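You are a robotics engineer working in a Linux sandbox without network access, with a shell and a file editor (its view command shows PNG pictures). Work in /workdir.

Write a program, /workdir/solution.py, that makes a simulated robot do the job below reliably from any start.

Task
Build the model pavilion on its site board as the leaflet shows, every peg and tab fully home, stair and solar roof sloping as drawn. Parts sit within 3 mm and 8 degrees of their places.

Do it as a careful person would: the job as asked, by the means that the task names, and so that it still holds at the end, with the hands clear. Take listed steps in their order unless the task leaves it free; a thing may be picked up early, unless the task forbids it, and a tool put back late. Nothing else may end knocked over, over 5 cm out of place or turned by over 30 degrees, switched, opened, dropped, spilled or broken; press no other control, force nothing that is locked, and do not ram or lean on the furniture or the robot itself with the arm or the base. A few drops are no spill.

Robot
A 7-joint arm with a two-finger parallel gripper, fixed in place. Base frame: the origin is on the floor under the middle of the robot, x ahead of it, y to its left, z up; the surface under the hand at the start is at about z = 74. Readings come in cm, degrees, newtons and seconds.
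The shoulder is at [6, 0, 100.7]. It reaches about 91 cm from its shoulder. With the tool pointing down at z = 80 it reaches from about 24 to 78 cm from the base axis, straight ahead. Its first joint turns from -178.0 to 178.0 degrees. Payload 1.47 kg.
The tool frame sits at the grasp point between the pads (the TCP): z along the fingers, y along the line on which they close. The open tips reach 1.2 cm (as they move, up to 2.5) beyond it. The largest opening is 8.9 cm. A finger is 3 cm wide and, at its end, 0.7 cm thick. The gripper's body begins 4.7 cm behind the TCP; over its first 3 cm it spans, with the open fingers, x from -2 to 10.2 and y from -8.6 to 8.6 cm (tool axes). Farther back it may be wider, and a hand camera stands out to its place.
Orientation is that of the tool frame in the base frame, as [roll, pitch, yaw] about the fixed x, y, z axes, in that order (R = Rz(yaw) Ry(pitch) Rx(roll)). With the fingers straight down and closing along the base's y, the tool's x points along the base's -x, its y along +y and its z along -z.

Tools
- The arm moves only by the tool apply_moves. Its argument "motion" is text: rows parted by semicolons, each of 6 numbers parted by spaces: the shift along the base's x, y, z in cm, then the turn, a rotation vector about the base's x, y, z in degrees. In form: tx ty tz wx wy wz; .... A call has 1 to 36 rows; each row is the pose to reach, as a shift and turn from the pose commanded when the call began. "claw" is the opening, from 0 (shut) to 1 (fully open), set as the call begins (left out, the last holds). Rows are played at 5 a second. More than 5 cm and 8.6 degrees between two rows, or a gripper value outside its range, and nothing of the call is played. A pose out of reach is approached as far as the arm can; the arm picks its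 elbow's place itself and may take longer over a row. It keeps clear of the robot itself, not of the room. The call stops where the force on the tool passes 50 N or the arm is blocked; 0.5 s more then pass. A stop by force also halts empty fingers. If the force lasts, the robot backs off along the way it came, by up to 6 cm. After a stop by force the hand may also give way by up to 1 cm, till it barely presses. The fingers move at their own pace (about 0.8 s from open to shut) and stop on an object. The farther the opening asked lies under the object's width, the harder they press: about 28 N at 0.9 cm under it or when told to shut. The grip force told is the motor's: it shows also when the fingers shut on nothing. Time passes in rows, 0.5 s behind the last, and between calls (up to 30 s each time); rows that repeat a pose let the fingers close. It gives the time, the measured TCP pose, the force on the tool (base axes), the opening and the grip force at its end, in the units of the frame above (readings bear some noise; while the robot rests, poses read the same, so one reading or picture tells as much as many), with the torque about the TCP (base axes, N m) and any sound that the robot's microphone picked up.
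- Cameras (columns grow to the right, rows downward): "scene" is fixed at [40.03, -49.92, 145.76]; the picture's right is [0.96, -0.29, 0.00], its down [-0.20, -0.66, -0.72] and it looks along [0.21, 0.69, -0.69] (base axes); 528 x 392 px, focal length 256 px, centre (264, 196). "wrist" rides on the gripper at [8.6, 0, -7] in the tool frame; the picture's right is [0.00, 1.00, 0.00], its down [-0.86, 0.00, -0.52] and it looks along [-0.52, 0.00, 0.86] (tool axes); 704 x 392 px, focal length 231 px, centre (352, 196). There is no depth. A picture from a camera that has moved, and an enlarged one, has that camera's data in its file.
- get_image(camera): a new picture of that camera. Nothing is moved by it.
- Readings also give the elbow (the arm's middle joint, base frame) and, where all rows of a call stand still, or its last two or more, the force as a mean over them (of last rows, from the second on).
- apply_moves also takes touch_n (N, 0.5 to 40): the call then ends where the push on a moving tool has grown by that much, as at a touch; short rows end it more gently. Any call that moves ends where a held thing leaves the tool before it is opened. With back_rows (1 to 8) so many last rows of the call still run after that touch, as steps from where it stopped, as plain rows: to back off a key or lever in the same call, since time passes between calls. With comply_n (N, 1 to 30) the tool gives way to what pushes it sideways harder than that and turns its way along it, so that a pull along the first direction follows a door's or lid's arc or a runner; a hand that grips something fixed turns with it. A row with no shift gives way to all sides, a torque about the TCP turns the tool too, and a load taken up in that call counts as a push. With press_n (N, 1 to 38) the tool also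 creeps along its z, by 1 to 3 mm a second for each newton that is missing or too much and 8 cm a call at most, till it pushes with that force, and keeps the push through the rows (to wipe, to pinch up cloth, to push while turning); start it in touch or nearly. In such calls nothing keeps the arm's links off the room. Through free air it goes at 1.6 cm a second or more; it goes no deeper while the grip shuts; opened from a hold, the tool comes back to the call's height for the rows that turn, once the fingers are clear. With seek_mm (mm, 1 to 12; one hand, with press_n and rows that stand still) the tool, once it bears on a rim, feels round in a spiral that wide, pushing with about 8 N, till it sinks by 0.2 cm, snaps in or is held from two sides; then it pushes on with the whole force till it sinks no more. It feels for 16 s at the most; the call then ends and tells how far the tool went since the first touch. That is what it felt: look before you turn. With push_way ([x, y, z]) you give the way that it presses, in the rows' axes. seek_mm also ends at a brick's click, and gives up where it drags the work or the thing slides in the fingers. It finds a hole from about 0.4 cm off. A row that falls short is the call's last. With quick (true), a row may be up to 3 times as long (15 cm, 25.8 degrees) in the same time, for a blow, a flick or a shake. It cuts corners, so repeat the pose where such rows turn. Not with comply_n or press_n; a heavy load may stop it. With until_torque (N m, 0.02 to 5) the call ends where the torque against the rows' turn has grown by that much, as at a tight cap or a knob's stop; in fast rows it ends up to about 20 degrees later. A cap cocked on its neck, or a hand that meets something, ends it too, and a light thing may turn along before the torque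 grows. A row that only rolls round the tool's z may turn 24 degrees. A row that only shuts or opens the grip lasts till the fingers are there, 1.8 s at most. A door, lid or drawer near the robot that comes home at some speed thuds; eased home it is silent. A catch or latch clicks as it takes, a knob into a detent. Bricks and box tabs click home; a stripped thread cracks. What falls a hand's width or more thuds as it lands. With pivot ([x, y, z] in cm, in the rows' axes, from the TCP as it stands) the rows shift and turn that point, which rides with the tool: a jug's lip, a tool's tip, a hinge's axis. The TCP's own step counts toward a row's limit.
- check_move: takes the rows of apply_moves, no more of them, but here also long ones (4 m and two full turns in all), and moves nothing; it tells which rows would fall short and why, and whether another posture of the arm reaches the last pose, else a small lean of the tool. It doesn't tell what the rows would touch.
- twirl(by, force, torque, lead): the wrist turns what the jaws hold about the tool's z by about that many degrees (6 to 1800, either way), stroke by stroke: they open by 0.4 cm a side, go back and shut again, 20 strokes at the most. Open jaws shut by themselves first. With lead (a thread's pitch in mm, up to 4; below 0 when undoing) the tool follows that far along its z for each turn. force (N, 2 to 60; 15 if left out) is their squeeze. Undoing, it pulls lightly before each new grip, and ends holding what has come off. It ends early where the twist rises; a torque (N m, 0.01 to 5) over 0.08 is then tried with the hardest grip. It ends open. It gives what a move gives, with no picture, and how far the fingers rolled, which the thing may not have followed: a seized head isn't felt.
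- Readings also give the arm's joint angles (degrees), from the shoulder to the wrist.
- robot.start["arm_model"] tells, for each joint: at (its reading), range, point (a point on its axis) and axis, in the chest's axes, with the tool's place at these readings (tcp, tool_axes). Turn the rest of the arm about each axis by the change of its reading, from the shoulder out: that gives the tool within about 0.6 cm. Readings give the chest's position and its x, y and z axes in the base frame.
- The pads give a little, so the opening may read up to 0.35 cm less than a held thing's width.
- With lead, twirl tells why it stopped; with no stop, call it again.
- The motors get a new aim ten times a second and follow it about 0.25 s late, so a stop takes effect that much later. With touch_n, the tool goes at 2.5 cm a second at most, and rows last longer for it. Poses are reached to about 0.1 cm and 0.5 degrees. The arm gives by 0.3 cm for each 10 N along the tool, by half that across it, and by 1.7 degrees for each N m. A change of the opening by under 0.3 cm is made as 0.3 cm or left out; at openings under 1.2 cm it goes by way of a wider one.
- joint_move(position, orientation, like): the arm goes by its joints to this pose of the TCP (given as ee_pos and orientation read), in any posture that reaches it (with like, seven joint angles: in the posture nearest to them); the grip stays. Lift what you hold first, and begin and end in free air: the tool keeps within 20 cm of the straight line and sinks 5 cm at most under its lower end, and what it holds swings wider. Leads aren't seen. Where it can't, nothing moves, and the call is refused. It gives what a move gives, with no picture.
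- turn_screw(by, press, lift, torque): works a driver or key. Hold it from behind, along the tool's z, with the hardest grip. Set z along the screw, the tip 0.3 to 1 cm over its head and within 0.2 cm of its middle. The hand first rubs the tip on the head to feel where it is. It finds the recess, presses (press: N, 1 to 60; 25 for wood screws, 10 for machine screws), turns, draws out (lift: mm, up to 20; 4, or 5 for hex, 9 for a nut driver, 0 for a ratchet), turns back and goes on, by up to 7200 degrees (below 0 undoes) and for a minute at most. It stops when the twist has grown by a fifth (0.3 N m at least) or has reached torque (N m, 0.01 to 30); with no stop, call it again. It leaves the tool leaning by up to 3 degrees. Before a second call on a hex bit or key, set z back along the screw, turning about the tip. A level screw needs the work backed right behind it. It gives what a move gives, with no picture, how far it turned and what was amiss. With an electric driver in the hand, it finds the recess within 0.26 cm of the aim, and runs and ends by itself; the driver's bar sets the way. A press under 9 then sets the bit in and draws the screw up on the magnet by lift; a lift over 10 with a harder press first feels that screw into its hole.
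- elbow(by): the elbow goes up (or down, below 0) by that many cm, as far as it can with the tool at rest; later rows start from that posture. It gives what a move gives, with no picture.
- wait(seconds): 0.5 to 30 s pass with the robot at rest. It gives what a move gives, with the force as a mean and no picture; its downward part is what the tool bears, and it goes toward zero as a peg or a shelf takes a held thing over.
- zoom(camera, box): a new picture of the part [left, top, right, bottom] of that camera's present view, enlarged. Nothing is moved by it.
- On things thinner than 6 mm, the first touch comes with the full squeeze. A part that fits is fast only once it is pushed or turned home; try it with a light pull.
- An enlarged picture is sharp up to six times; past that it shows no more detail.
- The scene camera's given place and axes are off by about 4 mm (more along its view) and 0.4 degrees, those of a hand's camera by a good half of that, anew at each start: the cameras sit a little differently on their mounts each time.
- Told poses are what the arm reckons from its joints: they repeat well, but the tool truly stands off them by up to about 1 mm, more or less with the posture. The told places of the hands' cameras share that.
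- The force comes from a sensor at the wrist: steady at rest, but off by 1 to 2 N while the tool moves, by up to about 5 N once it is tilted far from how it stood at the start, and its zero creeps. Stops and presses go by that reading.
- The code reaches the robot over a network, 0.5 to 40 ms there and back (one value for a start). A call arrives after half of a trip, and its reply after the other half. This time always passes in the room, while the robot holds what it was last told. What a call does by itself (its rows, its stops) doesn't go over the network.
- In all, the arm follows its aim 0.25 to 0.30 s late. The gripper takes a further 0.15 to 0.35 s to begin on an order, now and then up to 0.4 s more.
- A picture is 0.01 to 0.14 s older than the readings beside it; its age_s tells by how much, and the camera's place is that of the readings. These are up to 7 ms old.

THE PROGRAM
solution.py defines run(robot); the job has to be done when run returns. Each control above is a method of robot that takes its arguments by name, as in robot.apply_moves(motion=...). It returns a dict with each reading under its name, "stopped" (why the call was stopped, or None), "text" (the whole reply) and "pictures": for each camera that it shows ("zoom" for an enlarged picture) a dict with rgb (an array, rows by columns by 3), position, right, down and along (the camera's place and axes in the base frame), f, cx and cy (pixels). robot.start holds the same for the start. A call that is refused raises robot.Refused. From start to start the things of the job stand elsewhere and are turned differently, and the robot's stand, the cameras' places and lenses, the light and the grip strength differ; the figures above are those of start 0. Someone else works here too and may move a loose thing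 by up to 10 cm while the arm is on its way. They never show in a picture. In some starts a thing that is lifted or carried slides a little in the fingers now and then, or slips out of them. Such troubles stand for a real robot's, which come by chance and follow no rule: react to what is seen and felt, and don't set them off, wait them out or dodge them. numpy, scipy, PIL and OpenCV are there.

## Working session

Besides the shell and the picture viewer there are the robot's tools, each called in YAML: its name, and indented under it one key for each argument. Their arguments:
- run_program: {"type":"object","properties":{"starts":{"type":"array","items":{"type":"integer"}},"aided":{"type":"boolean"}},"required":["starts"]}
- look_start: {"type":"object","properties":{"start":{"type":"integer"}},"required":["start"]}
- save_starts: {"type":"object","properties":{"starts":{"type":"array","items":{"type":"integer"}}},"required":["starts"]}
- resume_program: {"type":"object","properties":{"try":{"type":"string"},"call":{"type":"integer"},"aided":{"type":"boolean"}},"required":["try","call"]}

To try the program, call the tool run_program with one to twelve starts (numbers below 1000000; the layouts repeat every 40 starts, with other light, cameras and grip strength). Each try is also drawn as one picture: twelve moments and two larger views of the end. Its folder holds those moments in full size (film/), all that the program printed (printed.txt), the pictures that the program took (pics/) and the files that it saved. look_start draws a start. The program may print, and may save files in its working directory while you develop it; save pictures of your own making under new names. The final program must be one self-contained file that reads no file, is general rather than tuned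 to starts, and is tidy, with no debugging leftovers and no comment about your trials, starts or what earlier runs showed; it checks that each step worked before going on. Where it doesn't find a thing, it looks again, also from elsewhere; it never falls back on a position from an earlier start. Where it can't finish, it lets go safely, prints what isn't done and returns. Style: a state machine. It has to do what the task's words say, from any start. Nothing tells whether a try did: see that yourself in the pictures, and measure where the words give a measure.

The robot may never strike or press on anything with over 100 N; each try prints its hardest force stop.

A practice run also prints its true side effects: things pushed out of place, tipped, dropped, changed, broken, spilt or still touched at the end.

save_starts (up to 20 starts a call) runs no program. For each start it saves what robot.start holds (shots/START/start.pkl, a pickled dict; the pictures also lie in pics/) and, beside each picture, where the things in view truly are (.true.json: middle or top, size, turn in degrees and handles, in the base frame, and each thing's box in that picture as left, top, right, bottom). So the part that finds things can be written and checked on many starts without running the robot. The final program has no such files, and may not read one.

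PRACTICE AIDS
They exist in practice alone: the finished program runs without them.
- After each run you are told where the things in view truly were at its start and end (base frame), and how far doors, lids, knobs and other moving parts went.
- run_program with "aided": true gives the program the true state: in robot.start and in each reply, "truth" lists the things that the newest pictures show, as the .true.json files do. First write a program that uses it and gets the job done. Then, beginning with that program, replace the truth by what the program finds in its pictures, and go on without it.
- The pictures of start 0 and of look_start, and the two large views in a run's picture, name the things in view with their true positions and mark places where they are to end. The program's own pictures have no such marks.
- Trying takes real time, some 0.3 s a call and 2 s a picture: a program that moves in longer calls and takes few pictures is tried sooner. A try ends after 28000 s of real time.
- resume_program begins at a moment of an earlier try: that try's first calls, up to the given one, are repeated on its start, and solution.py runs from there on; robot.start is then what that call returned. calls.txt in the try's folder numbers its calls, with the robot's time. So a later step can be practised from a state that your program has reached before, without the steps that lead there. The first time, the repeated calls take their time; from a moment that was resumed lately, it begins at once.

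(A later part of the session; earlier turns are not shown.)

```bash
cd /workdir && cat src/c_arm.py src/d_see.py
```

```text
# ---------------------------------------------------------------- the arm
WIDEST = 8.88
ROW_SHIFT, ROW_TURN, ROWS = 4.0, 7.5, 36
DOWN = np.diag([-1.0, 1.0, -1.0])


def tip_of(opening):
    """How far the finger tips stand beyond the grasp point."""
    return float(np.interp(opening, (0, 1.28, 2.68, 4.4, 6.68, 8.88), (2.45, 2.53, 2.5, 2.4, 1.95, 1.2)))


@lru_cache(4096)
def hand_blocks(narrow, wide=None):
    """Boxes in the tool's frame that hold the hand at all openings between the two; the pads come first."""
    wide = narrow if wide is None else wide
    inner, outer, far, near = narrow / 2, wide / 2, tip_of(narrow), tip_of(wide)
    finger = [(1.55, inner, outer + 0.7, near - 4, far), (0.9, inner + 0.7, outer + 1.35, near - 4, far - 0.8),
              (1.5, inner + 0.3, outer + 1.9, near - 5.8, far - 3.9),
              (0.7, inner + 1.5, max(outer + 4.3, 5.1), near - 9, far - 5)]
    blocks = [((-x, min(side * y0, side * y1), z0), (x, max(side * y0, side * y1), z1))
              for x, y0, y1, z0, z1 in finger for side in (1, -1)]
    blocks += [((-2.7, -5.2, -9), (2.7, 5.2, -4.6)), ((-3.9, -5.3, -19), (3.9, 5.3, -9)),
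               ((7.3, -1.4, -9.8), (10.8, 1.4, -6.3)), ((3.5, -0.6, -12.5), (7.5, 0.6, -8.5)),
               ((-5.7, -2.5, -11.9), (-3, 2.5, -7.7))]
    return np.array(blocks, float)


def between(T0, T1, shift=ROW_SHIFT, degrees=ROW_TURN):
    """Poses on the straight way from T0 to T1 in steps no longer than these."""
    d = offset(T1, T0)
    n = int(np.ceil(max(np.linalg.norm(d[:3]) / shift, np.degrees(np.linalg.norm(d[3:])) / degrees, 1e-6)))
    return [nudged(T0, d * (i + 1) / n) for i in range(n)]


class Chain:
    """The arm's joints. Postures are solved with the elbow up."""

    def __init__(self, start):
        model, chest = start['arm_model'], np.array(start['chest position'])
        self.zero = np.array(model['at'])
        self.limits = np.array(model['range']) + [3, -3]
        self.points = np.array(model['point']) + chest
        self.axes = np.array([unit(a) for a in model['axis']])
        self.tool = pose(model['tcp'] + chest, np.array(model['tool_axes']).T)
        self.shoulder = self.points[0]

    def forward(self, q):
        """The tool's pose, and a point and the direction of each joint's axis."""
        R, t, points, axes = np.eye(3), np.zeros(3), [], []
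        for point, axis, angle in zip(self.points, self.axes, np.radians(q - self.zero)):
            points.append(R @ point + t)
            axes.append(R @ axis)
            R = R @ cv2.Rodrigues(axis * angle)[0]
            t = points[-1] - R @ point
        return pose(t, R) @ self.tool, np.array(points), np.array(axes)

    def bearing(self, p):
        return np.degrees(np.arctan2(p[1] - self.shoulder[1], p[0] - self.shoulder[0]))

    def solve(self, T, near=None, limited=True):
        """Joint angles that reach T, or None. limited: whether the last joint has to keep off its ends."""
        if near is None:
            bearing = self.bearing(apply(T, (0, 0, -15)))
            near = np.array([bearing, 10, 0, 110, 0, 70, 0.0])
            relative = self.forward(near)[0][:3, :3].T @ T[:3, :3]
            near[6] = yaw_of(relative)
        q = np.array(near, float)
        q[2] = 0
        for _ in range(40):
            now, points, axes = self.forward(q)
            error = offset(T, now) * [1, 1, 1, 20, 20, 20]
            if np.linalg.norm(error) < 0.03:
                q[6] = wrap(q[6])
                return None if limited and abs(q[6]) > self.limits[6, 1] - 4 else q
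            J = np.vstack([np.cross(axes, now[:3, 3] - points).T, 20 * axes.T]) * [1, 1, 0, 1, 1, 1, 1]
            step = np.degrees(J.T @ np.linalg.solve(J @ J.T + 0.5 * np.eye(6), error))
            q += step * min(1, 20 / np.abs(step).max())
            q[:6] = np.clip(q[:6], self.limits[:6, 0], self.limits[:6, 1])
        return None


class Slipped(Exception):
    """The part has left the fingers."""


class Arm:
    """The robot's controls, with poses as matrices.

    Rows count from the commanded pose, which the arm reaches only to the nearest step of about a millimetre.
    So that pose is tracked as the aim, and the readings only correct it by and by.
    """

    def __init__(self, robot):
        self.robot = robot
        self.chain = Chain(robot.start)
        self.reading = robot.start
        self.aim = self.T
        self.held = 0.0     # the width of what the fingers should hold

    @property
    def T(self):
        R = Rotation.from_euler('xyz', self.reading['orientation'], degrees=True).as_matrix()
        return pose(self.reading['ee_pos'], R)

    @property
    def q(self):
        return np.array(self.reading['joint angles'], float)

    @property
    def opening(self):
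        return float(self.reading['width'])

    def note(self, reading, aim=None):
        """Takes in a reply; aim: the pose that the call commanded, if it is known."""
        self.reading = reading
        d = np.full(6, np.inf) if aim is None or reading['stopped'] else offset(self.T, aim)
        self.aim = nudged(aim, 0.2 * d) if np.linalg.norm(d[:3]) < 0.25 and np.linalg.norm(d[3:]) < 0.02 else self.T
        if self.held and self.opening < self.held / 2:
            raise Slipped
        return reading['stopped']

    def rows(self, poses):
        shifts = [offset(T, self.aim) for T in poses]
        return '; '.join(' '.join(f'{v:.4f}' for v in np.r_[d[:3], np.degrees(d[3:])]) for d in shifts)

    def follow(self, poses, opening=None, **options):
        """Plays the poses as rows and returns why the arm stopped early, or None."""
        if opening is not None:
            options['claw'] = float(np.clip(opening / WIDEST, 0, 1))
        while poses:
            turned = np.cumsum([np.linalg.norm(offset(b, a)[3:]) for a, b in zip([self.aim] + poses, poses)])
            n = min(ROWS, int((turned < 2.9).sum()))
            if self.note(self.robot.apply_moves(motion=self.rows(poses[:n]), **options), poses[n - 1]):
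                return self.reading['stopped']
            poses = poses[n:]
        return None

    def line(self, T, step=ROW_SHIFT, rest=0, **options):
        return self.follow(between(self.aim, T, step) + [T] * rest, **options)

    def rise(self, by, step=1.0):
        return self.line(shifted(self.aim, by * Z), step, rest=1)

    def grip(self, opening):
        return self.follow([self.aim], opening)

    def at(self, T):
        d = offset(self.T, T)
        return np.linalg.norm(d[:3]) < 0.6 and np.linalg.norm(d[3:]) < 0.05

    def swing(self, T, q):
        """Goes by the joints to T in the posture q; False if the robot refuses."""
        angles = Rotation.from_matrix(T[:3, :3]).as_euler('xyz', degrees=True)
        try:
            self.note(self.robot.joint_move(position=T[:3, 3].tolist(), orientation=angles.tolist(), like=q.tolist()))
        except self.robot.Refused:
            return False
        return True

# ---------------------------------------------------------------- pictures
TABLE_RGB = np.array([180.0, 160.0, 125.0])
WARM = (-70, 150)
COLOURS = {     # ranges of hue, saturation and value, once the picture is balanced on the table
    'table': [((26, 52), (0.22, 0.48), (0.35, 2))],
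    'cream': [((25, 70), (0.11, 0.27), (0.58, 2))],
    'white': [(WARM, (-1, 0.21), (0.55, 2))],
    'pale': [(WARM, (-1, 0.24), (0.3, 2))],
    'paper': [(WARM, (-1, 0.19), (0.5, 2))],
    'grey': [(WARM, (-1, 0.17), (0.3, 0.68)), (WARM, (-1, 0.3), (0.12, 0.5))],
    'dark': [(WARM, (-1, 0.22), (0.1, 0.5))],
    'red': [((-20, 9), (0.5, 2), (0.15, 2))],
    'orange': [((9, 27), (0.6, 2), (0.2, 2))],
    'brown': [((15, 42), (0.4, 0.8), (0.1, 0.52))],
    'gold': [((29, 52), (0.52, 2), (0.25, 2))],
    'yellow': [((30, 55), (0.56, 2), (0.25, 2))],
    'green': [((65, 150), (0.28, 2), (0.1, 2))],
    'teal': [((150, 200), (0.2, 2), (0.12, 2))],
    'blue': [((200, 275), (0.09, 2), (0.12, 2))],
}
SOFTNESS = (5.0, 0.06, 0.08)
SWELL = 0.02    # by about this much a thing may look larger or smaller all round than its model


@dataclass(eq=False)
class Thing:
    """A thing at a pose. edges: how many points of its edges the last fit looked for; support: the share it found."""
    kind: Kind
    T: np.ndarray
    support: float = 0.0
    edges: float = 0.0

    @property
    def middle(self):
        return apply(self.T, self.kind.shape.middle)


def hsv_of(rgb):
    hsv = cv2.cvtColor(rgb.astype(np.float32) / 255, cv2.COLOR_RGB2HSV)
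    hsv[..., 0] = np.where(hsv[..., 1] < 0.09, 40, wrap(hsv[..., 0] - 120) + 120)
    return hsv


def likeness(hsv, colour):
    """From 0 to 1: how well each pixel suits the colour."""
    inside = [np.minimum.reduce([np.minimum(hsv[..., i] - low, high - hsv[..., i]) / SOFTNESS[i]
                                 for i, (low, high) in enumerate(ranges)]) for ranges in COLOURS[colour]]
    return np.clip(np.maximum.reduce(inside) + 0.5, 0, 1).astype(np.float32)


def faces_of(thing, eye):
    """The thing's coloured patches in the order of painting: the colour and points that span each."""
    shape, local = thing.kind.shape, apply(inv(thing.T), eye)
    solids = sorted(shape.solids, key=lambda s: -np.linalg.norm(np.clip(local, s.points.min(0), s.points.max(0)) - local))
    patches = []
    for solid in solids:
        patches.append((solid.colour, solid.points, True))
        patches += [(colour, outline, False) for colour, outline, normal in shape.marks_on[solid]
                    if normal @ (local - outline[0]) > 0]
    return [(colour, apply(thing.T, points), convex) for colour, points, convex in patches]


def paint(thing, eye, project, size):
    """A picture of the thing in which each pixel holds its colour's number in the thing's palette, from 1."""
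    canvas = np.zeros(size[::-1], np.uint8)
    for colour, points, convex in faces_of(thing, eye):
        corners = np.clip((project(points) - 0.5) * 8, -1e6, 1e6).astype(np.int32)
        cv2.fillPoly(canvas, [cv2.convexHull(corners) if convex else corners], thing.kind.shape.palette.index(colour) + 1, shift=3)
    return canvas


def grown(mask, by):
    return cv2.dilate(mask.astype(np.uint8), cv2.getStructuringElement(cv2.MORPH_ELLIPSE, (2 * by + 1,) * 2)) > 0


def camera_of(raw):
    return pose(raw['position'], Rotation.from_matrix(np.c_[raw['right'], raw['down'], raw['along']]).as_matrix())


class Picture:
    """A picture of the hand's camera. mount: the camera's true pose in the frame that the robot tells for it."""

    def __init__(self, raw, tool, opening, mount):
        self.told = camera_of(raw)
        self.T = self.told @ mount
        self.f, self.centre = raw['f'], np.array([raw['cx'], raw['cy']])
        self.rgb = np.clip(raw['rgb'], 0, 255).astype(np.uint8)
        self.size = self.rgb.shape[1::-1]
        self.tool, self.opening = tool, opening
        self.claims = {}

    def remount(self, mount):
        self.T = self.told @ mount
        self.claims.clear()

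    @property
    def eye(self):
        return self.T[:3, 3]

    def project(self, points, camera=None):
        local = apply(inv(self.T if camera is None else camera), points)
        return self.f * local[..., :2] / np.maximum(local[..., 2:], 0.3) + self.centre

    def shows(self, points, border=0):
        uv = self.project(points)
        return ((uv > border) & (uv < np.array(self.size) - border)).all(-1)

    def scale(self, point):
        """Pixels to a cm at that point."""
        return self.f / max((point - self.eye) @ self.T[:3, 2], 1.0)

    def cast(self, uv, z):
        """Where the pixel's ray meets that height."""
        ray = self.T[:3, :3] @ np.r_[(np.asarray(uv) - self.centre) / self.f, 1]
        return self.eye + ray * (z - self.eye[2]) / min(ray[2], -0.05)

    def flatten(self, image, corner, cell, size):
        """The image as it falls on a level grid with that first corner, cell and size."""
        grid = corner + np.insert(np.dstack(np.meshgrid(*map(np.arange, size))) + 0.5, 2, 0, axis=2) * cell
        uv = (self.project(grid) - 0.5).astype(np.float32)
        return cv2.remap(image, uv[..., 0], uv[..., 1], cv2.INTER_LINEAR)

    @cached_property
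    def fingers(self):
        return [Solid('black', apply(self.tool, box(*block.T))) for block in hand_blocks(self.opening)[:9]]

    @cached_property
    def unhidden(self):
        """The pixels that the hand leaves free."""
        canvas = np.zeros(self.size[::-1], np.uint8)
        for solid in self.fingers:
            cv2.fillConvexPoly(canvas, cv2.convexHull(self.project(solid.points).astype(np.int32)), 1)
        return ~grown(canvas, int(self.f / 50))

    @cached_property
    def colours(self):
        rgb = cv2.GaussianBlur(self.rgb.astype(np.float32), (0, 0), 0.8)
        sample = rgb[::4, ::4]
        wood = sample[likeness(hsv_of(sample), 'table') > 0.6]
        if len(wood) > sample[..., 0].size / 25:
            rgb = rgb * TABLE_RGB / np.median(wood, 0)
        hsv = hsv_of(rgb)
        return {colour: (255 * likeness(hsv, colour)).astype(np.uint8) for colour in COLOURS}

    def map(self, colour):
        return self.colours.get(colour, np.zeros(self.size[::-1], np.uint8)) / np.float32(255)

    @cached_property
    def tones(self):
        """The picture on a scale that shows dark edges as well as bright ones."""
        return np.sqrt(self.rgb + np.float32(10)) * 16

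    def explained(self, thing):
        """The pixels that the thing accounts for."""
        key = (thing.kind, thing.T.tobytes())
        if key not in self.claims:
            taken = np.zeros(self.size[::-1], bool)
            if self.shows(apply(thing.T, thing.kind.shape.cloud)).any():
                canvas = paint(thing, self.eye, self.project, self.size)
                slack = int(np.clip(0.3 * self.scale(thing.middle), 2, 8))
                for number, colour in enumerate(thing.kind.shape.palette, 1):
                    area = grown(canvas == number, slack)
                    taken |= area if colour in ('paper', 'hole') else area & grown(self.map(colour) > 0.3, 1)
            self.claims[key] = np.packbits(taken)
        return np.unpackbits(self.claims[key], count=self.rgb[..., 0].size).reshape(self.size[::-1]) > 0


def mosaic(whole, quarters):
    """One picture of twice the size from enlarged quarters, each brought to the whole picture's exposure."""
    h, w = whole['rgb'].shape[:2]
    parts = [whole['rgb'][y:y + h // 2, x:x + w // 2] for y in (0, h // 2) for x in (0, w // 2)]
    tiles = [cv2.resize(q['rgb'], (w, h)) * (part.mean((0, 1)) / q['rgb'].mean((0, 1))) for q, part in zip(quarters, parts)]
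    rgb = np.vstack([np.hstack(tiles[:2]), np.hstack(tiles[2:])])
    return dict(whole, rgb=rgb, f=2 * whole['f'], cx=2 * whole['cx'], cy=2 * whole['cy'])


# ---------------------------------------------------------------- fitting edges
class Trace:
    """The edges that a thing should show in a picture, and the picture's contrast across each of them."""

    def __init__(self, thing, picture, others, reach):
        samples = thing.kind.shape.outline(apply(inv(thing.T), picture.eye)) @ thing.T[:3, :3].T
        points = samples[:, 0] + thing.T[:3, 3]
        keep = picture.shows(points, 6)
        for solid in picture.fingers:
            keep &= ~solid.hides(points, picture.eye, 0.06)
        for other in others:
            keep[keep] = ~other.kind.shape.hides(apply(inv(other.T), points[keep]), apply(inv(other.T), picture.eye), -0.08)
        self.picture, self.points = picture, points[keep]
        self.outward = 0.7 * (samples[keep, 2] + samples[keep, 3])
        self.scale = picture.scale(thing.middle)
        self.uv = picture.project(self.points)
        edges = np.linalg.norm(samples[keep, 1], axis=1)
        along = picture.project(self.points + 0.01 * samples[keep, 1] / edges[:, None]) - self.uv
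        length = np.linalg.norm(along, axis=1) + 1e-9
        along /= length[:, None]
        self.weight = np.minimum(length / (0.01 * self.scale), 1)
        self.trust = self.weight * np.minimum(np.sqrt(8 * thing.kind.shape.spacing / edges), 1)   # a long edge errs as one
        self.across = along[:, ::-1] * [-1, 1]
        self.step = max(0.5, self.scale / 80)
        n = int(np.clip(reach * self.scale / self.step, 6, 120)) + 4
        self.shifts = np.arange(-n, n + 1) * self.step
        self.contrast = np.zeros((len(self.points), len(self.shifts)))
        if len(self.points):
            line = self.uv[:, None] + self.across[:, None] * self.shifts[:, None] - 0.5
            strips = [(line + along[:, None] * self.step * k).astype(np.float32) for k in (-3, 0, 3)]
            tones = sum(cv2.remap(picture.tones, s[..., 0], s[..., 1], cv2.INTER_LINEAR, None, cv2.BORDER_REPLICATE)
                        for s in strips) / 3
            self.contrast = 2 * np.linalg.norm(gaussian_filter1d(tones, 1.8, axis=1, order=1), axis=2)

    def slopes(self, frame):
        """Pixels by which each edge moves for small shifts and turns of the thing in that frame, and as it swells."""
        arms = self.points - frame[:3, 3]
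        moves = [np.broadcast_to(a, arms.shape) for a in frame[:3, :3].T] + [np.cross(a, arms) for a in frame[:3, :3].T]
        return np.stack([((self.picture.project(self.points + 1e-3 * m) - self.uv) * self.across).sum(1) / 1e-3
                         for m in moves + [self.outward]], 1)

    def peaks(self):
        """Where the contrast peaks, how clearly: from 0 to 1."""
        c = self.contrast
        return np.where((c >= np.roll(c, 1, 1)) & (c > np.roll(c, -1, 1)), np.clip((c - 1.2) / (c + 3), 0, 1), 0)

    def nearest(self, width):
        """For each edge: the shift in pixels to the clearest peak within about that many cm, and its clearness."""
        peaks = self.peaks()
        near = np.exp(-0.5 * (self.shifts / max(width * self.scale, 1.2)) ** 2)
        rows = np.arange(len(peaks))
        k = np.clip((peaks * near).argmax(1), 1, len(self.shifts) - 2)
        before, top, after = (self.contrast[rows, k + i] for i in (-1, 0, 1))
        fine = np.clip(0.5 * (before - after) / np.minimum(before - 2 * top + after, -1e-9), -1, 1)
        return self.shifts[k] + fine * self.step, peaks[rows, k]

    @property
    def tolerance(self):
        return max(0.7, 0.025 * self.scale)


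def moved(T, frame, d):
    return frame @ nudged(np.eye(4), d) @ inv(frame) @ T


def hunt(traces, frame, spread, centre):
    """The small move that lays most edges on peaks, by a random search that narrows down."""
    rng = np.random.default_rng(0)
    slopes = [t.slopes(frame)[:, :6] / t.step for t in traces]
    peaks = [t.peaks() * t.trust[:, None] for t in traces]
    mean, cover = np.zeros(6), np.diag(spread ** 2)
    for round_ in range(7):
        tries = np.vstack([mean, rng.multivariate_normal(mean, cover, 400)])
        score = np.zeros(len(tries))
        for trace, J, peak in zip(traces, slopes, peaks):
            scatter = np.sqrt(np.mean(np.einsum('ni,ij,nj->n', J, cover, J)))
            blur = max(0.3 * scatter, trace.tolerance / trace.step)
            ridge = gaussian_filter1d(maximum_filter1d(peak, int(1.5 * blur) * 2 + 1, axis=1), 0.6 * blur, axis=1)
            index = np.clip(np.rint(J @ tries.T).astype(int) + peak.shape[1] // 2, 0, peak.shape[1] - 1)
            score += np.take_along_axis(ridge, index, 1).sum(0)
        score = score / sum(t.trust.sum() for t in traces) - 0.004 * (((tries - centre) / spread) ** 2).sum(1)
        best = tries[np.argsort(-score)[:24]]
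        mean, cover = best[:8].mean(0), 1.2 * np.cov(best.T) + np.diag(spread ** 2) * 0.05 / 2 ** round_
    return mean


def fit(thing, pictures, others, spread, frame=None):
    """A copy of the thing with its pose fitted to the edges in the pictures.

    spread: how far off the pose may be, in cm along and degrees about the axes of the frame.
    """
    frame = pose(thing.middle) if frame is None else frame
    spread = np.r_[spread[:3], np.radians(spread[3:])]
    reach = 2.5 * max(spread[:3].max(), spread[3:].max() * thing.kind.shape.radius)
    others = [o for o in others if o is not thing]
    d = np.zeros(6)
    for width in (None, None, 0.08, 0.05, 0.04):
        now = Thing(thing.kind, moved(thing.T, frame, d))
        here = shifted(frame, frame[:3, :3] @ d[:3])
        traces = [Trace(now, p, others, 3 * width if width else reach) for p in pictures]
        traces = [t for t in traces if len(t.points) > 8]
        if not traces:
            return Thing(thing.kind, thing.T)
        if width is None:
            d += hunt(traces, here, spread, -d)
            continue
        J = np.vstack([t.slopes(here) / t.tolerance for t in traces])
        found = [t.nearest(width) for t in traces]
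        error = np.concatenate([shift / t.tolerance for t, (shift, _) in zip(traces, found)])
        trust = np.concatenate([t.trust for t in traces])
        clear = np.concatenate([np.minimum(2 * clearness, 1) for _, clearness in found])
        step, prior = np.zeros(7), np.r_[spread, SWELL] ** -2
        for _ in range(8):
            w = 0.5 * trust * clear / (1 + (error - J @ step) ** 2 / 2) ** 2
            step = np.linalg.solve(J.T @ (J * w[:, None]) + np.diag(prior), J.T @ (w * error) - np.r_[d, 0] * prior)
        d += step[:6]
    weight = np.concatenate([t.weight for t in traces])
    support = np.average(clear * (np.abs(error - J @ step) < 1.5), weights=weight)
    return Thing(thing.kind, moved(thing.T, frame, d), float(support), float(weight.sum()))
```

```bash
cd /workdir && cat src/e_find.py src/f_plan.py
```

```text
# ---------------------------------------------------------------- finding things
LIKELY, SURE = 0.9, 1.35     # merits of a find: its share of fitting colour plus its share of fitting edges
STILL = np.array([0.15, 0.15, 0.1, 1.5, 1.5, 2.0])      # spread for a thing that was measured before
FLAT_KINDS = (BOARD, RACK_A, RACK_B, FLOOR, ROOF)


def dropped(points, eye, z):
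    """Where the lines from the eye through the points meet that height."""
    return eye + (points - eye) * (z - eye[2]) / np.minimum(points[:, 2:] - eye[2], -0.5)


def loose_spread(kind, lean=4.0, height=0.15):
    """How far a pose that came from colours alone may be off."""
    lean = lean / 8 if kind.shape.radius > 7 else lean
    return np.array([0.3, 0.3, height, lean, lean, min(8.0, 30 / kind.shape.radius)])


class Table:
    """The table's top: its height and its outline as far as it was seen."""

    def __init__(self, z, pictures, corner):
        self.z = z
        wood = np.max([p.flatten(p.map('table') * p.unhidden, np.r_[corner, z], 1.0, (240, 240)) for p in pictures], 0)
        wood = cv2.morphologyEx((wood > 0.6).astype(np.uint8), cv2.MORPH_OPEN, np.ones((3, 3)))
        wood = cv2.morphologyEx(cv2.morphologyEx(wood, cv2.MORPH_CLOSE, np.ones((5, 5))), cv2.MORPH_OPEN, np.ones((6, 6)))
        patches = sorted(cv2.findContours(wood, cv2.RETR_EXTERNAL, cv2.CHAIN_APPROX_SIMPLE)[0], key=cv2.contourArea)
        large = [p for p in patches if cv2.contourArea(p) > 0.3 * cv2.contourArea(patches[-1])]
        self.outline = (cv2.convexHull(np.vstack(large))[:, 0] + 0.5 + corner).astype(np.float32)

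    def inside(self, point):
        """How far the point lies inside the outline."""
        return cv2.pointPolygonTest(self.outline, (float(point[0]), float(point[1])), True)

    def places(self, shoulder):
        """Points spread over the part of the top that the arm can reach."""
        points = [np.r_[shoulder[:2] + radius * turn(Z, bearing)[:2, 0], self.z]
                  for bearing in range(-90, 91, 30) for radius in (32, 62)]
        return [p for p in points if self.inside(p) > 0]

    def covers(self, picture):
        """The pixels that show the top or things before it."""
        rim = np.vstack([along_edge(a, b, 3) for a, b in zip(self.outline, np.roll(self.outline, 1, 0))] + [self.outline])
        rim = np.insert(rim, 2, self.z, axis=1)
        ahead = apply(inv(picture.T), rim)[:, 2] > 1
        canvas = np.zeros(picture.size[::-1], np.uint8)
        cv2.fillConvexPoly(canvas, cv2.convexHull(picture.project(rim[ahead]).astype(np.int32)), 1)
        return canvas > 0


class Finder:
    """Looks in some pictures for things that the known ones don't account for."""

    def __init__(self, pictures, table, known):
        self.pictures, self.table, self.known = pictures, table, list(known)
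        self.flats = [t for t in known if t.kind in FLAT_KINDS and tilt_of(t.T) < 5]
        self.seen = {p: p.unhidden & table.covers(p) for p in pictures}
        self.open = {p: ~np.logical_or.reduce([~self.seen[p]] + [p.explained(t) for t in known]) for p in pictures}

    def ground(self, points):
        """The height of the table, or of the highest flat thing, under each point."""
        z = np.full(len(points), self.table.z)
        for thing in self.flats:
            low, high = thing.kind.shape.blocks[0]
            local = apply(inv(thing.T), points)
            over = ((local > low) & (local < high))[:, :2].all(1)
            z = np.where(over, np.maximum(z, thing.T[2, 3] + high[2]), z)
        return z

    def strike(self, picture, uv, over):
        """Where the pixel's ray first comes that near to the ground."""
        levels = sorted([t.T[2, 3] + t.kind.shape.blocks[0, 1, 2] for t in self.flats] + [self.table.z], reverse=True)
        points = np.array([picture.cast(uv, z + over) for z in levels])
        return points[np.argmax(self.ground(points) > np.array(levels) - 0.01)]

    def spots(self, kind):
        """Places where patches of the kind's colour lie, the likeliest first."""
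        extent = np.sort(np.ptp(kind.shape.points, axis=0))
        over = min(extent[1], np.ptp(kind.shape.points[:, 2])) / 2
        found = []
        for picture in self.pictures:
            patch = ((picture.map(kind.colour) > 0.5) & self.open[picture]).astype(np.uint8)
            width = max(2, int(0.25 * picture.f / (picture.eye[2] - self.table.z - over)))
            patch = cv2.morphologyEx(patch, cv2.MORPH_CLOSE, np.ones((width, width)))
            patch = cv2.morphologyEx(patch, cv2.MORPH_OPEN, np.ones((width + 1, width + 1)))
            _, _, stats, centres = cv2.connectedComponentsWithStats(patch)
            for area, centre in zip(stats[1:, cv2.CC_STAT_AREA], centres[1:]):
                spot = self.strike(picture, centre, over)
                share = area / picture.scale(spot) ** 2 / (extent[1] * extent[2] * 0.7)
                if 0.08 < share < 8 and self.table.inside(spot) > -2:
                    found.append((min(share, 1 / share), spot))
        spots, near = [], 0.5 * kind.shape.radius + 1
        votes = [sum(v for v, other in found if np.linalg.norm(spot - other) < near) + vote for vote, spot in found]
        for i in np.argsort(votes)[::-1]:
            if all(np.linalg.norm(found[i][1] - other) > near for other in spots):
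                spots.append(found[i][1])
        return spots

    def match(self, things, spot, slide):
        """Slides each thing by up to that far to where its colours fit best: (gain, share that fits, thing)."""
        kind = things[0].kind
        palette, cell = kind.shape.palette, kind.shape.radius / 18
        inner, slide = 30, int(slide / cell)
        outer = 2 * (inner + slide)
        corner = spot - np.array([1, 1, 0]) * outer / 2 * cell
        views = []
        showing = [p for p in self.pictures if p.shows(spot, -kind.shape.radius * p.scale(spot) / 2)]
        for picture in sorted(showing, key=lambda p: np.linalg.norm(p.eye - spot))[:4]:
            maps = {c: picture.flatten(picture.map(c), corner, cell, (outer, outer)) for c in palette + [kind.colour]}
            seen, unclaimed = (picture.flatten(m[picture].astype(np.uint8), corner, cell, (outer, outer)).astype(np.float32)
                               for m in (self.seen, self.open))
            mine = np.max(list(maps.values()), 0)
            layers = [np.clip((4 * maps[c] + 2 * mine) / 3 - 1, -1 if c == kind.colour else -0.25, 1) * (c in COLOURS)
                      for c in palette] + [-maps[kind.colour]]
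            views.append((picture.eye, [layer * unclaimed for layer in layers] + [seen]))
        found = []
        for thing in things if views else ():
            gain, area, whole = 0, 0, 1
            for eye, layers in views:
                canvas = paint(thing, eye, lambda p: (dropped(p, eye, spot[2]) - spot)[:, :2] / cell + inner, (2 * inner,) * 2)
                masks = [canvas == n + 1 for n in range(len(palette))] + [grown(canvas, 4) & (canvas == 0), canvas > 0]
                sums = [cv2.matchTemplate(layer, mask.astype(np.float32), cv2.TM_CCORR) for layer, mask in zip(layers, masks)]
                gain, area, whole = gain + sum(sums[:-1]), area + sums[-1], max(whole, masks[-1].sum())
            row, column = np.unravel_index(np.argmax(gain), gain.shape)
            slid = Thing(kind, shifted(thing.T, np.array([column - slide, row - slide, 0]) * cell))
            found.append((float(gain[row, column]), float(gain[row, column] / max(area[row, column], 0.5 * whole)), slid))
        return sorted(found, key=lambda f: -f[0])

    def merit(self, thing):
        """How well a fitted thing suits the pictures."""
        return thing.support + sum(share for _, share, _ in self.match([thing], thing.middle, 0))

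    def guesses(self, kind, spot):
        """The kind resting at the spot in every way; over a flat thing also with its peg sunk in."""
        step, ground = 15 if kind.shape.radius < 7 else 7.5, self.ground(spot[None])[0]
        ways = [(R, ground) for R, _ in kind.rests]
        if kind.shape.radius > 12:
            ways = [(np.eye(3), self.table.z)]
        elif ground > self.table.z:
            ways.append((np.eye(3), ground - PEG))
        for R, z in ways:
            period = 360 if abs(R[2, 2]) < 0.999 else 360 / kind.turns if kind.turns else 1
            for yaw in np.arange(0, period, step):
                yield Thing(kind, kind.resting(turn(Z, yaw) @ R, *spot[:2], z))

    def leaning(self, matches):
        """Matches in any attitude, as of a thing that leans on another, bred from the given ones."""
        rng, kind = np.random.default_rng(0), matches[0][2].kind
        for degrees in (25, 15, 8, 4):
            tries = []
            for _, _, parent in matches[:6] * 12:
                R = Rotation.from_rotvec(np.radians(rng.normal(0, degrees, 3))).as_matrix() @ parent.T[:3, :3]
                T = kind.resting(R, *parent.middle[:2], 0)
                points = apply(T, kind.shape.cloud)
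                tries.append(Thing(kind, shifted(T, Z * (self.ground(points) - points[:, 2]).max())))
            matches = sorted(matches + self.match(tries, matches[0][2].middle, 1.0), key=lambda m: -m[0])
        return matches

    def possible(self, thing):
        """Whether the thing is on the table and takes no known thing's room."""
        shape = thing.kind.shape
        inner = apply(thing.T, shape.middle + 0.7 * (shape.cloud - shape.middle))
        taken = np.zeros(len(inner), bool)
        for other in self.known:
            for solid in other.kind.shape.solids:
                taken |= solid.depth(apply(inv(other.T), inner)) > 0.1
        return self.table.inside(thing.middle) > 0 and taken.mean() < 0.12

    def best_of(self, fitted):
        """The thing that best suits the pictures and accounts for most edges, and its merit."""
        most = max([t.edges for t in fitted], default=0) + 1
        return max([(t, self.merit(t)) for t in fitted], default=(None, 0.0),
                   key=lambda r: r[1] + (r[0].support - 0.4) * r[0].edges / most + 0.08 * (tilt_of(r[0].T) < 20))

    def refined(self, matches, spread):
        """The best of the unlike matches, fitted."""
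        tried = []
        for gain, share, guess in matches:
            if len(tried) == 6 or share < 0.1 or gain < 0.7 * matches[0][0]:
                break
            if self.possible(guess) and all(apart(guess.kind, guess.T, t.T)[1] > 25 for t in tried):
                tried.append(guess)
        return [fit(guess, self.pictures, self.known, spread) for guess in tried]

    def at(self, kind, spot):
        """The best thing of that kind near the spot and its merit."""
        matches = self.match(list(self.guesses(kind, spot)), spot, 0.7 * kind.shape.radius + 1.2)
        fitted = self.refined(matches, loose_spread(kind))
        best = self.best_of(fitted)
        doubtful = best[1] < LIKELY or best[0].support < 0.8
        if doubtful and kind.shape.radius < 12 and matches and matches[0][1] > 0.2:
            best = self.best_of(fitted + self.refined(self.leaning(matches), loose_spread(kind, 7.0, 0.4)))
        return best

    def confirm(self, thing):
        """The thing measured anew, or a likelier turn of it at the same place, and its merit."""
        kind, poses = thing.kind, [thing.T]
        for R in (turn(Z, 90), turn(Z, 180), turn(Z, 270)) if kind in (CORE, SOLAR) else ():
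            T = thing.T @ pose(R=R)
            if all(apart(kind, T, other)[1] > 10 for other in poses):
                poses.append(T)
        return self.best_of([fit(Thing(kind, T), self.pictures, self.known, STILL) for T in poses])

    def find(self, kind):
        """The best thing of that kind and its merit."""
        best = None, 0.0
        for spot in self.spots(kind)[:6]:
            best = max(best, self.at(kind, spot), key=lambda found: found[1])
            if best[1] > SURE:
                break
        return best


def find_leaflet(pictures, table, shoulder):
    """The leaflet: a pale sheet that stands on the table and faces the robot."""
    sheet = np.array([(x, 11.8 * up, 27.2 * up) for x in np.linspace(-20, 20, 11) for up in (0.03, 0.1, 0.3, 0.55, 0.8)])
    beside = np.array([(x, -1.5, 0) for x in np.linspace(-20, 20, 11)]
                      + [(x, 11.8 * up, 27.2 * up) for x in (-22.5, 22.5) for up in np.linspace(0, 0.5, 6)])
    layers = {p: ((p.map('paper') - 2 * p.map('table') + 0.3) * p.unhidden, (p.map('table') - p.map('paper')) * p.unhidden)
              for p in pictures}

    def scores(places):
        c, s = np.cos(np.radians(places[:, 2:])), np.sin(np.radians(places[:, 2:]))
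        total = 0
        for i, probes in enumerate((sheet, beside)):
            x, y, z = probes.T
            points = np.dstack([places[:, :1] + c * x - s * y, places[:, 1:2] + s * x + c * y, table.z + z + 0 * c])
            for picture in pictures:
                uv = picture.project(points).astype(np.float32)
                total = total + cv2.remap(layers[picture][i], uv[..., 0], uv[..., 1], cv2.INTER_NEAREST).mean(1)
        return total

    low, high = table.outline.min(0), table.outline.max(0)
    places = np.array([(x, y, np.degrees(np.arctan2(y - shoulder[1], x - shoulder[0])) - 90 + aside)
                       for x in np.arange(low[0], high[0], 2.5) for y in np.arange(low[1], high[1], 2.5)
                       if table.inside((x, y)) > 0 for aside in range(-70, 71, 10)])
    rng = np.random.default_rng(0)
    for scatter in (1.0, 0.6, 0.3, 0.1):
        rated = np.concatenate([scores(chunk) for chunk in np.array_split(places, len(places) // 4000 + 1)])
        best = places[np.argsort(-rated)[:20]]
        places = np.repeat(best, 60, 0) + rng.normal(size=(1200, 3)) * [1.5, 1.5, 5] * scatter
    return rated.max(), Thing(LEAFLET, level(*best[0, :2], table.z, best[0, 2]))

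# ---------------------------------------------------------------- keeping clear
CORNERS = np.array(list(itertools.product((0, 1), repeat=3)))


class Room:
    """The things to keep clear of."""

    def __init__(self, ground, things):
        self.ground = ground
        self.points = np.vstack([apply(t.T, t.kind.shape.cloud) for t in things])
        solids = [(t.T, s) for t in things for s in t.kind.shape.solids if len(s.planes) < 30 and s.hull.volume > 8]
        self.planes = np.reshape([np.resize(s.planes, (30, 4)) @ inv(T) for T, s in solids], (-1, 30, 4))
        self.bounds = np.reshape([(apply(T, s.points).min(0), apply(T, s.points).max(0)) for T, s in solids], (-1, 2, 3))

    def nearness(self, points, limit):
        """The least distance of the points from the table and from the large solids, up to the limit."""
        near = (self.bounds[:, 0] < points.max(0) + limit).all(1) & (self.bounds[:, 1] > points.min(0) - limit).all(1)
        planes = self.planes[near]
        distances = (planes[..., :3] @ points.T + planes[..., 3:]).max(1)
        return min(distances.min(initial=limit), points[:, 2].min() - self.ground)

    def gap(self, T, blocks, limit=2.0):
        """The least distance of boxes in the frame T from all things, up to the limit."""
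        gap = self.nearness(apply(T, blocks[:, CORNERS, np.arange(3)].reshape(-1, 3)), limit)
        if gap < 0:
            return gap
        local = apply(inv(T), self.points)
        local = local[((local > blocks[:, 0].min(0) - limit) & (local < blocks[:, 1].max(0) + limit)).all(1)]
        outside = np.maximum(np.maximum(blocks[:, None, 0] - local, local - blocks[:, None, 1]), 0)
        return min(gap, np.sqrt((outside ** 2).sum(2).min(initial=limit ** 2)))

    def arm_gap(self, chain, q):
        """The same for the wrist and the forearm, taken as a string of balls."""
        T, joints, _ = chain.forward(q)
        balls = np.vstack([apply(T, [(0, 0, -20), (0, 0, -27)]), np.linspace(joints[5], joints[3], 6)])
        return self.nearness(balls, 12.0) - 7.0


def route(room, chain, start, goal, hand, load=None, lowest=6.5, margin=1.3):
    """Poses from start to goal: up, round the robot over all that is in the way, and down. None if there is no way.

    load: the pose in the tool's frame and the boxes of what the hand carries.
    """
    q0, q1 = chain.solve(start, limited=False), chain.solve(goal)
    if q0 is None or q1 is None:
        return None
    a, b = (np.array([np.linalg.norm((T[:3, 3] - chain.shoulder)[:2]), chain.bearing(T[:3, 3]), T[2, 3]]) for T in (start, goal))
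    length = np.hypot(b[0] - a[0], np.radians(b[1] - a[1]) * max(a[0], b[0]))
    shares = np.linspace(0, 1, int(max(length / 2, np.abs(q1 - q0)[4:].max() / 6, 1)) + 2)
    postures = [q0 + s * (q1 - q0) for s in shares]
    turns = [start[:3, :3]] + [chain.forward(q)[0][:3, :3] for q in postures[1:-1]] + [goal[:3, :3]]
    bodies = [(np.eye(4), hand)] + ([] if load is None else [load])

    def clear(T, far):
        low = min(apply(T @ H, blocks[:, CORNERS, np.arange(3)].reshape(-1, 3))[:, 2].min() for H, blocks in bodies)
        return (low > room.ground + lowest or not far) and all(room.gap(T @ H, blocks) > margin for H, blocks in bodies)

    for pull in (0, 6, 14, 24):
        path = []
        for s, R in zip(shares, turns):
            r, bearing, z = a + s * (b - a)
            r = max(r - pull * min(1, 3 * s, 3 * (1 - s)), min(r, 30))
            T = pose(np.r_[chain.shoulder[:2] + r * turn(Z, bearing)[:2, 0], z], R)
            while T[2, 3] < room.ground + 45 and not clear(T, min(s, 1 - s) * length > 4):
                T = shifted(T, Z)
            path.append(T)
        heights = maximum_filter1d([T[2, 3] for T in path], 3)
        heights = np.minimum(np.maximum.accumulate(heights), np.maximum.accumulate(heights[::-1])[::-1])
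        path = [shifted(T, Z * (z - T[2, 3])) for T, z in zip(path, heights)]
        solved = [chain.solve(T, q, limited=False) for T, q in zip(path[::2], postures[::2])]
        if heights.max() < max(a[2], b[2], room.ground + 28) + 1 and all(
                q is not None and room.arm_gap(chain, q) > 0.5 for q in solved):
            return path
    return None


# ---------------------------------------------------------------- grasps
HOVER = 6.5     # how far over a grasp the hand stops to look
STEEPEST = 68   # the tool's largest lean


@dataclass(eq=False)
class Grasp:
    G: np.ndarray       # the tool's pose in the part's frame
    width: float
    cost: float

    def like(self, other):
        return np.abs(self.G[:3, :3] - other.G[:3, :3]).max() < 0.01 and np.abs(self.G - other.G).max() < 0.7


@dataclass(eq=False)
class Hold:
    """A grasp on a part at some pose: which of the part's like poses it is for, and how wide the fingers may open."""
    grasp: Grasp
    T: np.ndarray
    play: float
    cost: float

    @property
    def tool(self):
        return self.T @ self.grasp.G


@lru_cache(None)
def grasps_of(kind):
    """Ways to take the kind between the pads, rated by the patch that they touch."""
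    found = []
    for axis, corners, bias in kind.grips:
        low, high = corners.min(0), corners.max(0)
        width, centre = (high - low)[axis], (low + high) / 2
        grid = [[centre[i]] if i == axis else np.linspace(low[i], high[i], int((high - low)[i] / 0.1) + 1) for i in range(3)]
        face = np.array(list(itertools.product(*grid)))
        for side, angle in itertools.product((1, -1), range(0, 360, 15)):
            y = side * np.eye(3)[axis]
            z = turn(y, angle) @ (X if axis == 2 else -Z)
            R = np.c_[np.cross(y, z), y, z]
            local = (face - centre) @ R
            for aside, depth in itertools.product((0, -0.5, 0.5, -1, 1, -1.5, 1.5, -2.5, 2.5), (0.35, 0.5, 0.75, 1.0, 1.4, 1.9, 2.5)):
                under = local[np.abs(local[:, 0] - aside) < 1.45]
                if len(under) < 4:
                    continue
                tip = under[:, 2].min() + depth
                patch = under[under[:, 2] < tip + 0.01]
                if len(patch) < 4 or depth > np.ptp(patch[:, 2]) + 0.6:
                    continue
                lever = np.linalg.norm((centre + R @ patch.mean(0))[:2])
                size = np.sqrt(patch.var(0).sum())
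                cost = (bias + 0.3 / min(size, 1.0) + 0.4 / min(np.ptp(patch[:, 2]) + 0.1, 1.9) + 0.3 * lever
                        + 0.35 * abs(aside - patch[:, 0].mean()))
                found.append(Grasp(pose(centre + R @ (aside, 0, tip - tip_of(width)), R), width, cost))
    return found


class Planner:
    """Chooses grasps that suit both where a part is and where it is to go."""

    def __init__(self, chain, room):
        self.chain, self.room = chain, room
        self.postures = {}

    def posture_cost(self, tool):
        """How awkward the pose is for the arm, at the work and over it."""
        key = (tool[:3].round(1) * [1, 1, 1, 0.1]).round(1).tobytes()
        if key not in self.postures:
            outward = unit((tool[:3, 3] - self.chain.shoulder) * [1, 1, 0])
            q, cost = None, 0.0
            for by in (-1.5 * outward, 1.5 * outward + 11 * Z):
                q = self.chain.solve(shifted(tool, by), q)
                if q is None or self.room.arm_gap(self.chain, q) < 1:
                    cost = np.inf
                    break
                cost += (0.25 * (q[6] / 120) ** 2 + max(abs(q[6]) - 150, 0) / 8 + max(45 - q[3], q[3] - 165, 0) / 20
                         + max(20 - abs(q[5]), 0) / 15 + max(abs(q[4]) - 60, 0) / 40)
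            self.postures[key] = cost
        return self.postures[key]

    def hold(self, kind, T, grasp, budget=np.inf):
        """The best way to have the hand in that grasp on the part at T, or None."""
        best = None
        for like in self.like_poses(kind, T):
            tool = like @ grasp.G
            lean = angle_between(tool[:3, 2], -Z)
            cost = (lean / 30) ** 2 + (tool[2, 1] / 0.3) ** 2
            if lean > STEEPEST or cost >= budget or self.room.gap(tool, hand_blocks(grasp.width)[:2], 0.2) < 0.1:
                continue
            cost += self.posture_cost(tool)
            for play in (1.3, 0.9, 0.6) if cost < budget else ():
                blocks = hand_blocks(grasp.width - 0.1, min(grasp.width + play, WIDEST))
                tips, gap = self.room.gap(tool, blocks[:2]), self.room.gap(tool, blocks[2:], 1.2)
                for up in (0.7, 2, 3.5, 5, 7) if min(tips, gap) > 0.1 else ():
                    gap = min(gap, self.room.gap(shifted(tool, up * Z), blocks, 1.2))
                total = cost + 1.3 - play + 1.5 * max(0.4 - tips, 0) + 2.5 * max(0.7 - gap, 0)
                if tips > 0.1 and gap > 0.15 and total < budget:
                    best, budget = Hold(grasp, like, play, total), total
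                if gap > 0.7:
                    break
        return best

    @staticmethod
    def like_poses(kind, T):
        """The poses that are the same as T; a round part that lies is rolled so that its y is level."""
        if not kind.turns and abs(T[2, 2]) < 0.99:
            y = unit(np.cross(Z, T[:3, 2]))
            T = pose(T[:3, 3], np.c_[np.cross(y, T[:3, 2]), y, T[:3, 2]])
        return [T @ S for S in kind.symmetries]

    def transfer(self, kind, source, target, budget=np.inf, barred=()):
        """The best pair of holds with one grasp on the part at both poses, or None."""
        grasps = [g for g in grasps_of(kind) if g not in barred]
        ways = np.array([g.G[:3, 2] for g in grasps])
        least = np.array([g.cost for g in grasps])
        for T in (source, target):
            down = np.max([-(ways @ like[2, :3]) for like in self.like_poses(kind, T)], 0)
            lean = np.degrees(np.arccos(np.clip(down, -1, 1)))
            least += np.where(lean > STEEPEST, np.inf, (lean / 30) ** 2)
        best, itself = None, Room(-np.inf, [Thing(kind, np.eye(4))])
        for i in np.argsort(least):
            if least[i] >= budget:
                break
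            if itself.gap(grasps[i].G, hand_blocks(grasps[i].width + 0.4, grasps[i].width + 1.3), 0.2) < 0.09:
                continue
            take = self.hold(kind, source, grasps[i], budget - grasps[i].cost)
            put = take and self.hold(kind, target, grasps[i], budget - grasps[i].cost - take.cost)
            if put:
                best, budget = (take, put), grasps[i].cost + take.cost + put.cost - 0.05
        return best

    def rests(self, kind, spot):
        """The poses in which the part may be left at the spot, each after how risky it is."""
        for R, tipping in kind.rests:
            period = 360 if abs(R[2, 2]) < 0.999 else 360 / kind.turns if kind.turns else 1
            for yaw in np.arange(0, period, 45) + self.chain.bearing(spot):
                yield 10 / tipping, kind.resting(turn(Z, yaw) @ R, *spot, self.room.ground)

    def cheapest(self, kind, source, goals, barred=(), budget=np.inf):
        """The cost and the holds of the best transfer to one of the goals, which come with costs of their own."""
        best = None
        for cost, goal in sorted(goals, key=lambda g: g[0]):
            holds = self.transfer(kind, source, goal, budget - cost, barred)
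            if holds:
                best, budget = holds, cost + holds[0].grasp.cost + holds[0].cost + holds[1].cost
        return budget, best

    def detour(self, kind, source, seat, spot, barred):
        """The first transfer of a way to the seat on which the part is set down at the spot and taken anew."""
        goals, rests = [(0.0, seat)], list(self.rests(kind, spot))
        for _ in range(3):
            onward = [(risk + self.cheapest(kind, T, goals)[0], T) for risk, T in rests]
            rests = [rest for rest, (cost, _) in zip(rests, onward) if cost == np.inf]
            goals = [goal for goal in onward if goal[0] < np.inf]
            holds = self.cheapest(kind, source, goals, barred)[1]
            if holds:
                return holds
            goals = list({T[2, :3].round(2).tobytes(): (cost, T) for cost, T in sorted(goals, key=lambda g: -g[0])}.values())
        return None
```

```bash
cd /workdir && cat src/g_scene.py
```

```text
# ---------------------------------------------------------------- what is known of the table
TABLE_Z = 74.0
FLAT = np.array([0.25, 0.25, 0.15, 0.4, 0.4, 1.0])      # spread for the board, the racks and the slabs
SEARCH_ORDER = (FLOOR, ROOF, END_WALL, SCREEN, WALL, DOME, STAIRS, ROUND_TREE, POINTED_TREE, SOLAR, CORE, LANTERN, COLUMN)


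def calibrated(board, pictures):
    """The camera's pose on its mount that makes these pictures agree on the board, and the board's pose."""
    fits = [(p, fit(board, [p], [], FLAT * 2)) for p in pictures]
    seen = [(p.told, inv(p.T) @ fitted.T) for p, fitted in fits if fitted.support > 0.45 and fitted.edges > 300]

    def errors(x):
        mount, T = nudged(np.eye(4), x[:6]), nudged(board.T, x[6:])
        rows = [x[:6] / np.repeat([0.25, 0.005], 3), T[2, :2] / 0.001]
        for told, local in seen:
            rows.append(offset(told @ mount @ local, T) / np.repeat([0.002 * np.linalg.norm(local[:3, 3]), 0.003], 3))
        return np.concatenate(rows)

    x = least_squares(errors, np.zeros(12), loss='soft_l1').x
    return nudged(np.eye(4), x[:6]), nudged(board.T, x[6:])


def loaded(kind, places):
    """A rack or the board with parts at these places on it, as one kind."""
    solids = [(s.colour, s.points) for s in kind.shape.solids]
    solids += [(s.colour, apply(T, s.points)) for part, T in places for s in part.shape.solids]
    return Kind(kind.name, Shape(solids, kind.shape.marks, 0.4), kind.colour)


class Scene:
    """The table and the things on it. built holds the parts that are home, by their step in the leaflet."""

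    def __init__(self):
        self.table = self.board = self.leaflet = None
        self.racks, self.loose, self.built = [], [], {}

    @property
    def parts(self):
        return self.loose + list(self.built.values())

    def things(self, *but):
        return [t for t in [self.board, self.leaflet] + self.racks + self.parts if t is not None and t not in but]

    def room(self, *but):
        return Room(self.table.z, self.things(*but))

    def finder(self, pictures, *but):
        return Finder(pictures, self.table, self.things(*but))

    def forget(self, thing):
        self.racks, self.loose = ([t for t in group if t is not thing] for group in (self.racks, self.loose))
        self.built = {step: t for step, t in self.built.items() if t is not thing}

    def lacking(self):
        """The kinds of which some part isn't known, once for each such part."""
        kinds = Counter(kind for kind, _, _ in LEAFLET_STEPS) - Counter(t.kind for t in self.parts)
        return sorted(kinds.elements(), key=SEARCH_ORDER.index)

    # ------------------------------------------------------------ the model
    def host(self, step):
        """The thing that the step's part sits on, and its own place in the board's frame."""
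        for earlier, thing in self.built.items():
            if thing.kind is LEAFLET_STEPS[step][1]:
                return thing, LEAFLET_STEPS[earlier][2]
        return self.board, np.eye(4)

    def seat(self, step):
        host, place = self.host(step)
        return aligned(host.kind, host.T, self.board.T @ place) @ inv(place) @ LEAFLET_STEPS[step][2]

    def is_home(self, thing, step):
        seat, points = self.seat(step), thing.kind.shape.points
        shift, turned = apart(thing.kind, thing.T, seat)
        proud = (apply(aligned(thing.kind, thing.T, seat), points) - apply(seat, points))[:, 2].max()
        return thing.kind is LEAFLET_STEPS[step][0] and shift < 0.4 and turned < 6 and proud < 0.28

    def tally(self):
        """Counts the loose parts that are home as built; returns the first step that is still to do, or None."""
        for step in range(len(LEAFLET_STEPS)):
            for thing in self.loose:
                if step not in self.built and self.is_home(thing, step):
                    self.forget(thing)
                    self.built[step] = thing
        return next((step for step in range(len(LEAFLET_STEPS)) if step not in self.built), None)

    def exposed(self):
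        """The steps whose parts no slab has locked in."""
        return range(max([s for s, t in self.built.items() if t.kind in (FLOOR, ROOF)], default=0), len(LEAFLET_STEPS))

    def move_board(self, T):
        for thing in self.built.values():
            thing.T = T @ inv(self.board.T) @ thing.T
        self.board.T = T

    def on_board(self, thing):
        low, high = BOARD.shape.blocks[1, :, :2]
        local = apply(inv(self.board.T), thing.middle)[:2]
        return (local > low).all() and (local < high).all()

    def free_spot(self, shoulder, part):
        """A place on the bare table with room for the hand all round, within easy reach and near the part."""
        others = self.things(part)
        grid = np.array([shoulder[:2] + r * turn(Z, a)[:2, 0] for r in range(30, 68, 3) for a in range(-120, 121, 4)])
        points = np.insert(grid, 2, 0, axis=1)
        room = np.array([self.table.inside(p) + 3 for p in grid])
        for thing in others:
            outline = cv2.convexHull(apply(thing.T, thing.kind.shape.points)[:, :2].astype(np.float32))
            room = np.minimum(room, [-cv2.pointPolygonTest(outline, (x, y), True) for x, y in grid.tolist()])
        reach = np.linalg.norm(grid - shoulder[:2], axis=1)
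        away = np.linalg.norm((points - part.middle)[:, :2], axis=1)
        return grid[np.argmax(np.minimum(room, 15) - 0.12 * np.abs(reach - 48) - 0.03 * away)]

    # ------------------------------------------------------------ taking in pictures
    def find_racks(self, pictures):
        for kind, places in RACKED.items():
            places = [(part, level(x, y, 0)) for part, x, y in places if part in self.lacking()]
            if all(rack.kind is not kind for rack in self.racks):
                rack, merit = self.finder(pictures).find(loaded(kind, places))
                if merit > LIKELY:
                    self.racks.append(Thing(kind, rack.T))
                    for part, T in places:
                        self.loose += [Thing(part, rack.T @ T)] * (part in self.lacking())

    def find_parts(self, pictures):
        """Looks for the parts that aren't known: at the seat that is next, then anywhere."""
        step = self.tally()
        if step is not None and LEAFLET_STEPS[step][0] in self.lacking():
            there = self.verify(Thing(LEAFLET_STEPS[step][0], self.seat(step)), pictures)
            self.loose += [there] if there and there.support > 0.75 else []
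        failed = set()
        for kind in self.lacking():
            thing, merit = (None, 0) if kind in failed else self.finder(pictures).find(kind)
            if merit > LIKELY:
                self.loose.append(thing)
            else:
                failed.add(kind)

    def in_view(self, thing, picture):
        """Whether the picture shows most of the thing, and large enough."""
        outline = thing.kind.shape.outline(apply(inv(thing.T), picture.eye))
        share = len(Trace(thing, picture, self.things(thing), 0).points) / len(outline)
        return share > (0.25 if thing.kind in FLAT_KINDS else 0.55) and picture.scale(thing.middle) > 7

    def verify(self, thing, pictures):
        """The thing measured anew, None if it is gone, or a copy without edges if the pictures don't show its place."""
        pictures = [p for p in pictures if self.in_view(thing, p)]
        if not pictures:
            return Thing(thing.kind, thing.T)
        finder, spread = self.finder(pictures, thing), FLAT if thing.kind in FLAT_KINDS else STILL
        near = fit(thing, pictures, finder.known, spread)
        if near.support < 0.75:
            far = fit(thing, pictures, finder.known, 3.5 * spread)
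            if far.support > near.support + 0.1 and (far.support > 0.8 or finder.merit(far) > LIKELY):
                return far
        return near if near.support > 0.62 or finder.merit(near) > LIKELY else None

    def review(self, pictures):
        """Measures anew all that the pictures show, and forgets what is gone."""
        board = self.verify(self.board, pictures)
        if board is None:
            places = [(t.kind, inv(self.board.T) @ t.T) for t in self.built.values()]
            board, merit = self.finder(pictures, self.board, *self.built.values()).find(loaded(BOARD, places))
            board = fit(Thing(BOARD, board.T), pictures, [], FLAT) if merit > LIKELY else self.board
        self.move_board(board.T)
        steps = {thing: step for step, thing in self.built.items()}
        for thing in self.racks + [self.built[step] for step in self.exposed() if step in self.built] + self.loose:
            seen = self.verify(thing, pictures)
            if seen is None or thing in steps and not self.is_home(seen, steps[thing]):
                self.forget(thing)
                self.loose += [seen] if seen else []
            elif thing not in steps and (thing.support < seen.support or apart(thing.kind, thing.T, seen.T)[0] > 0.4):
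                thing.T, thing.support = seen.T, seen.support
```

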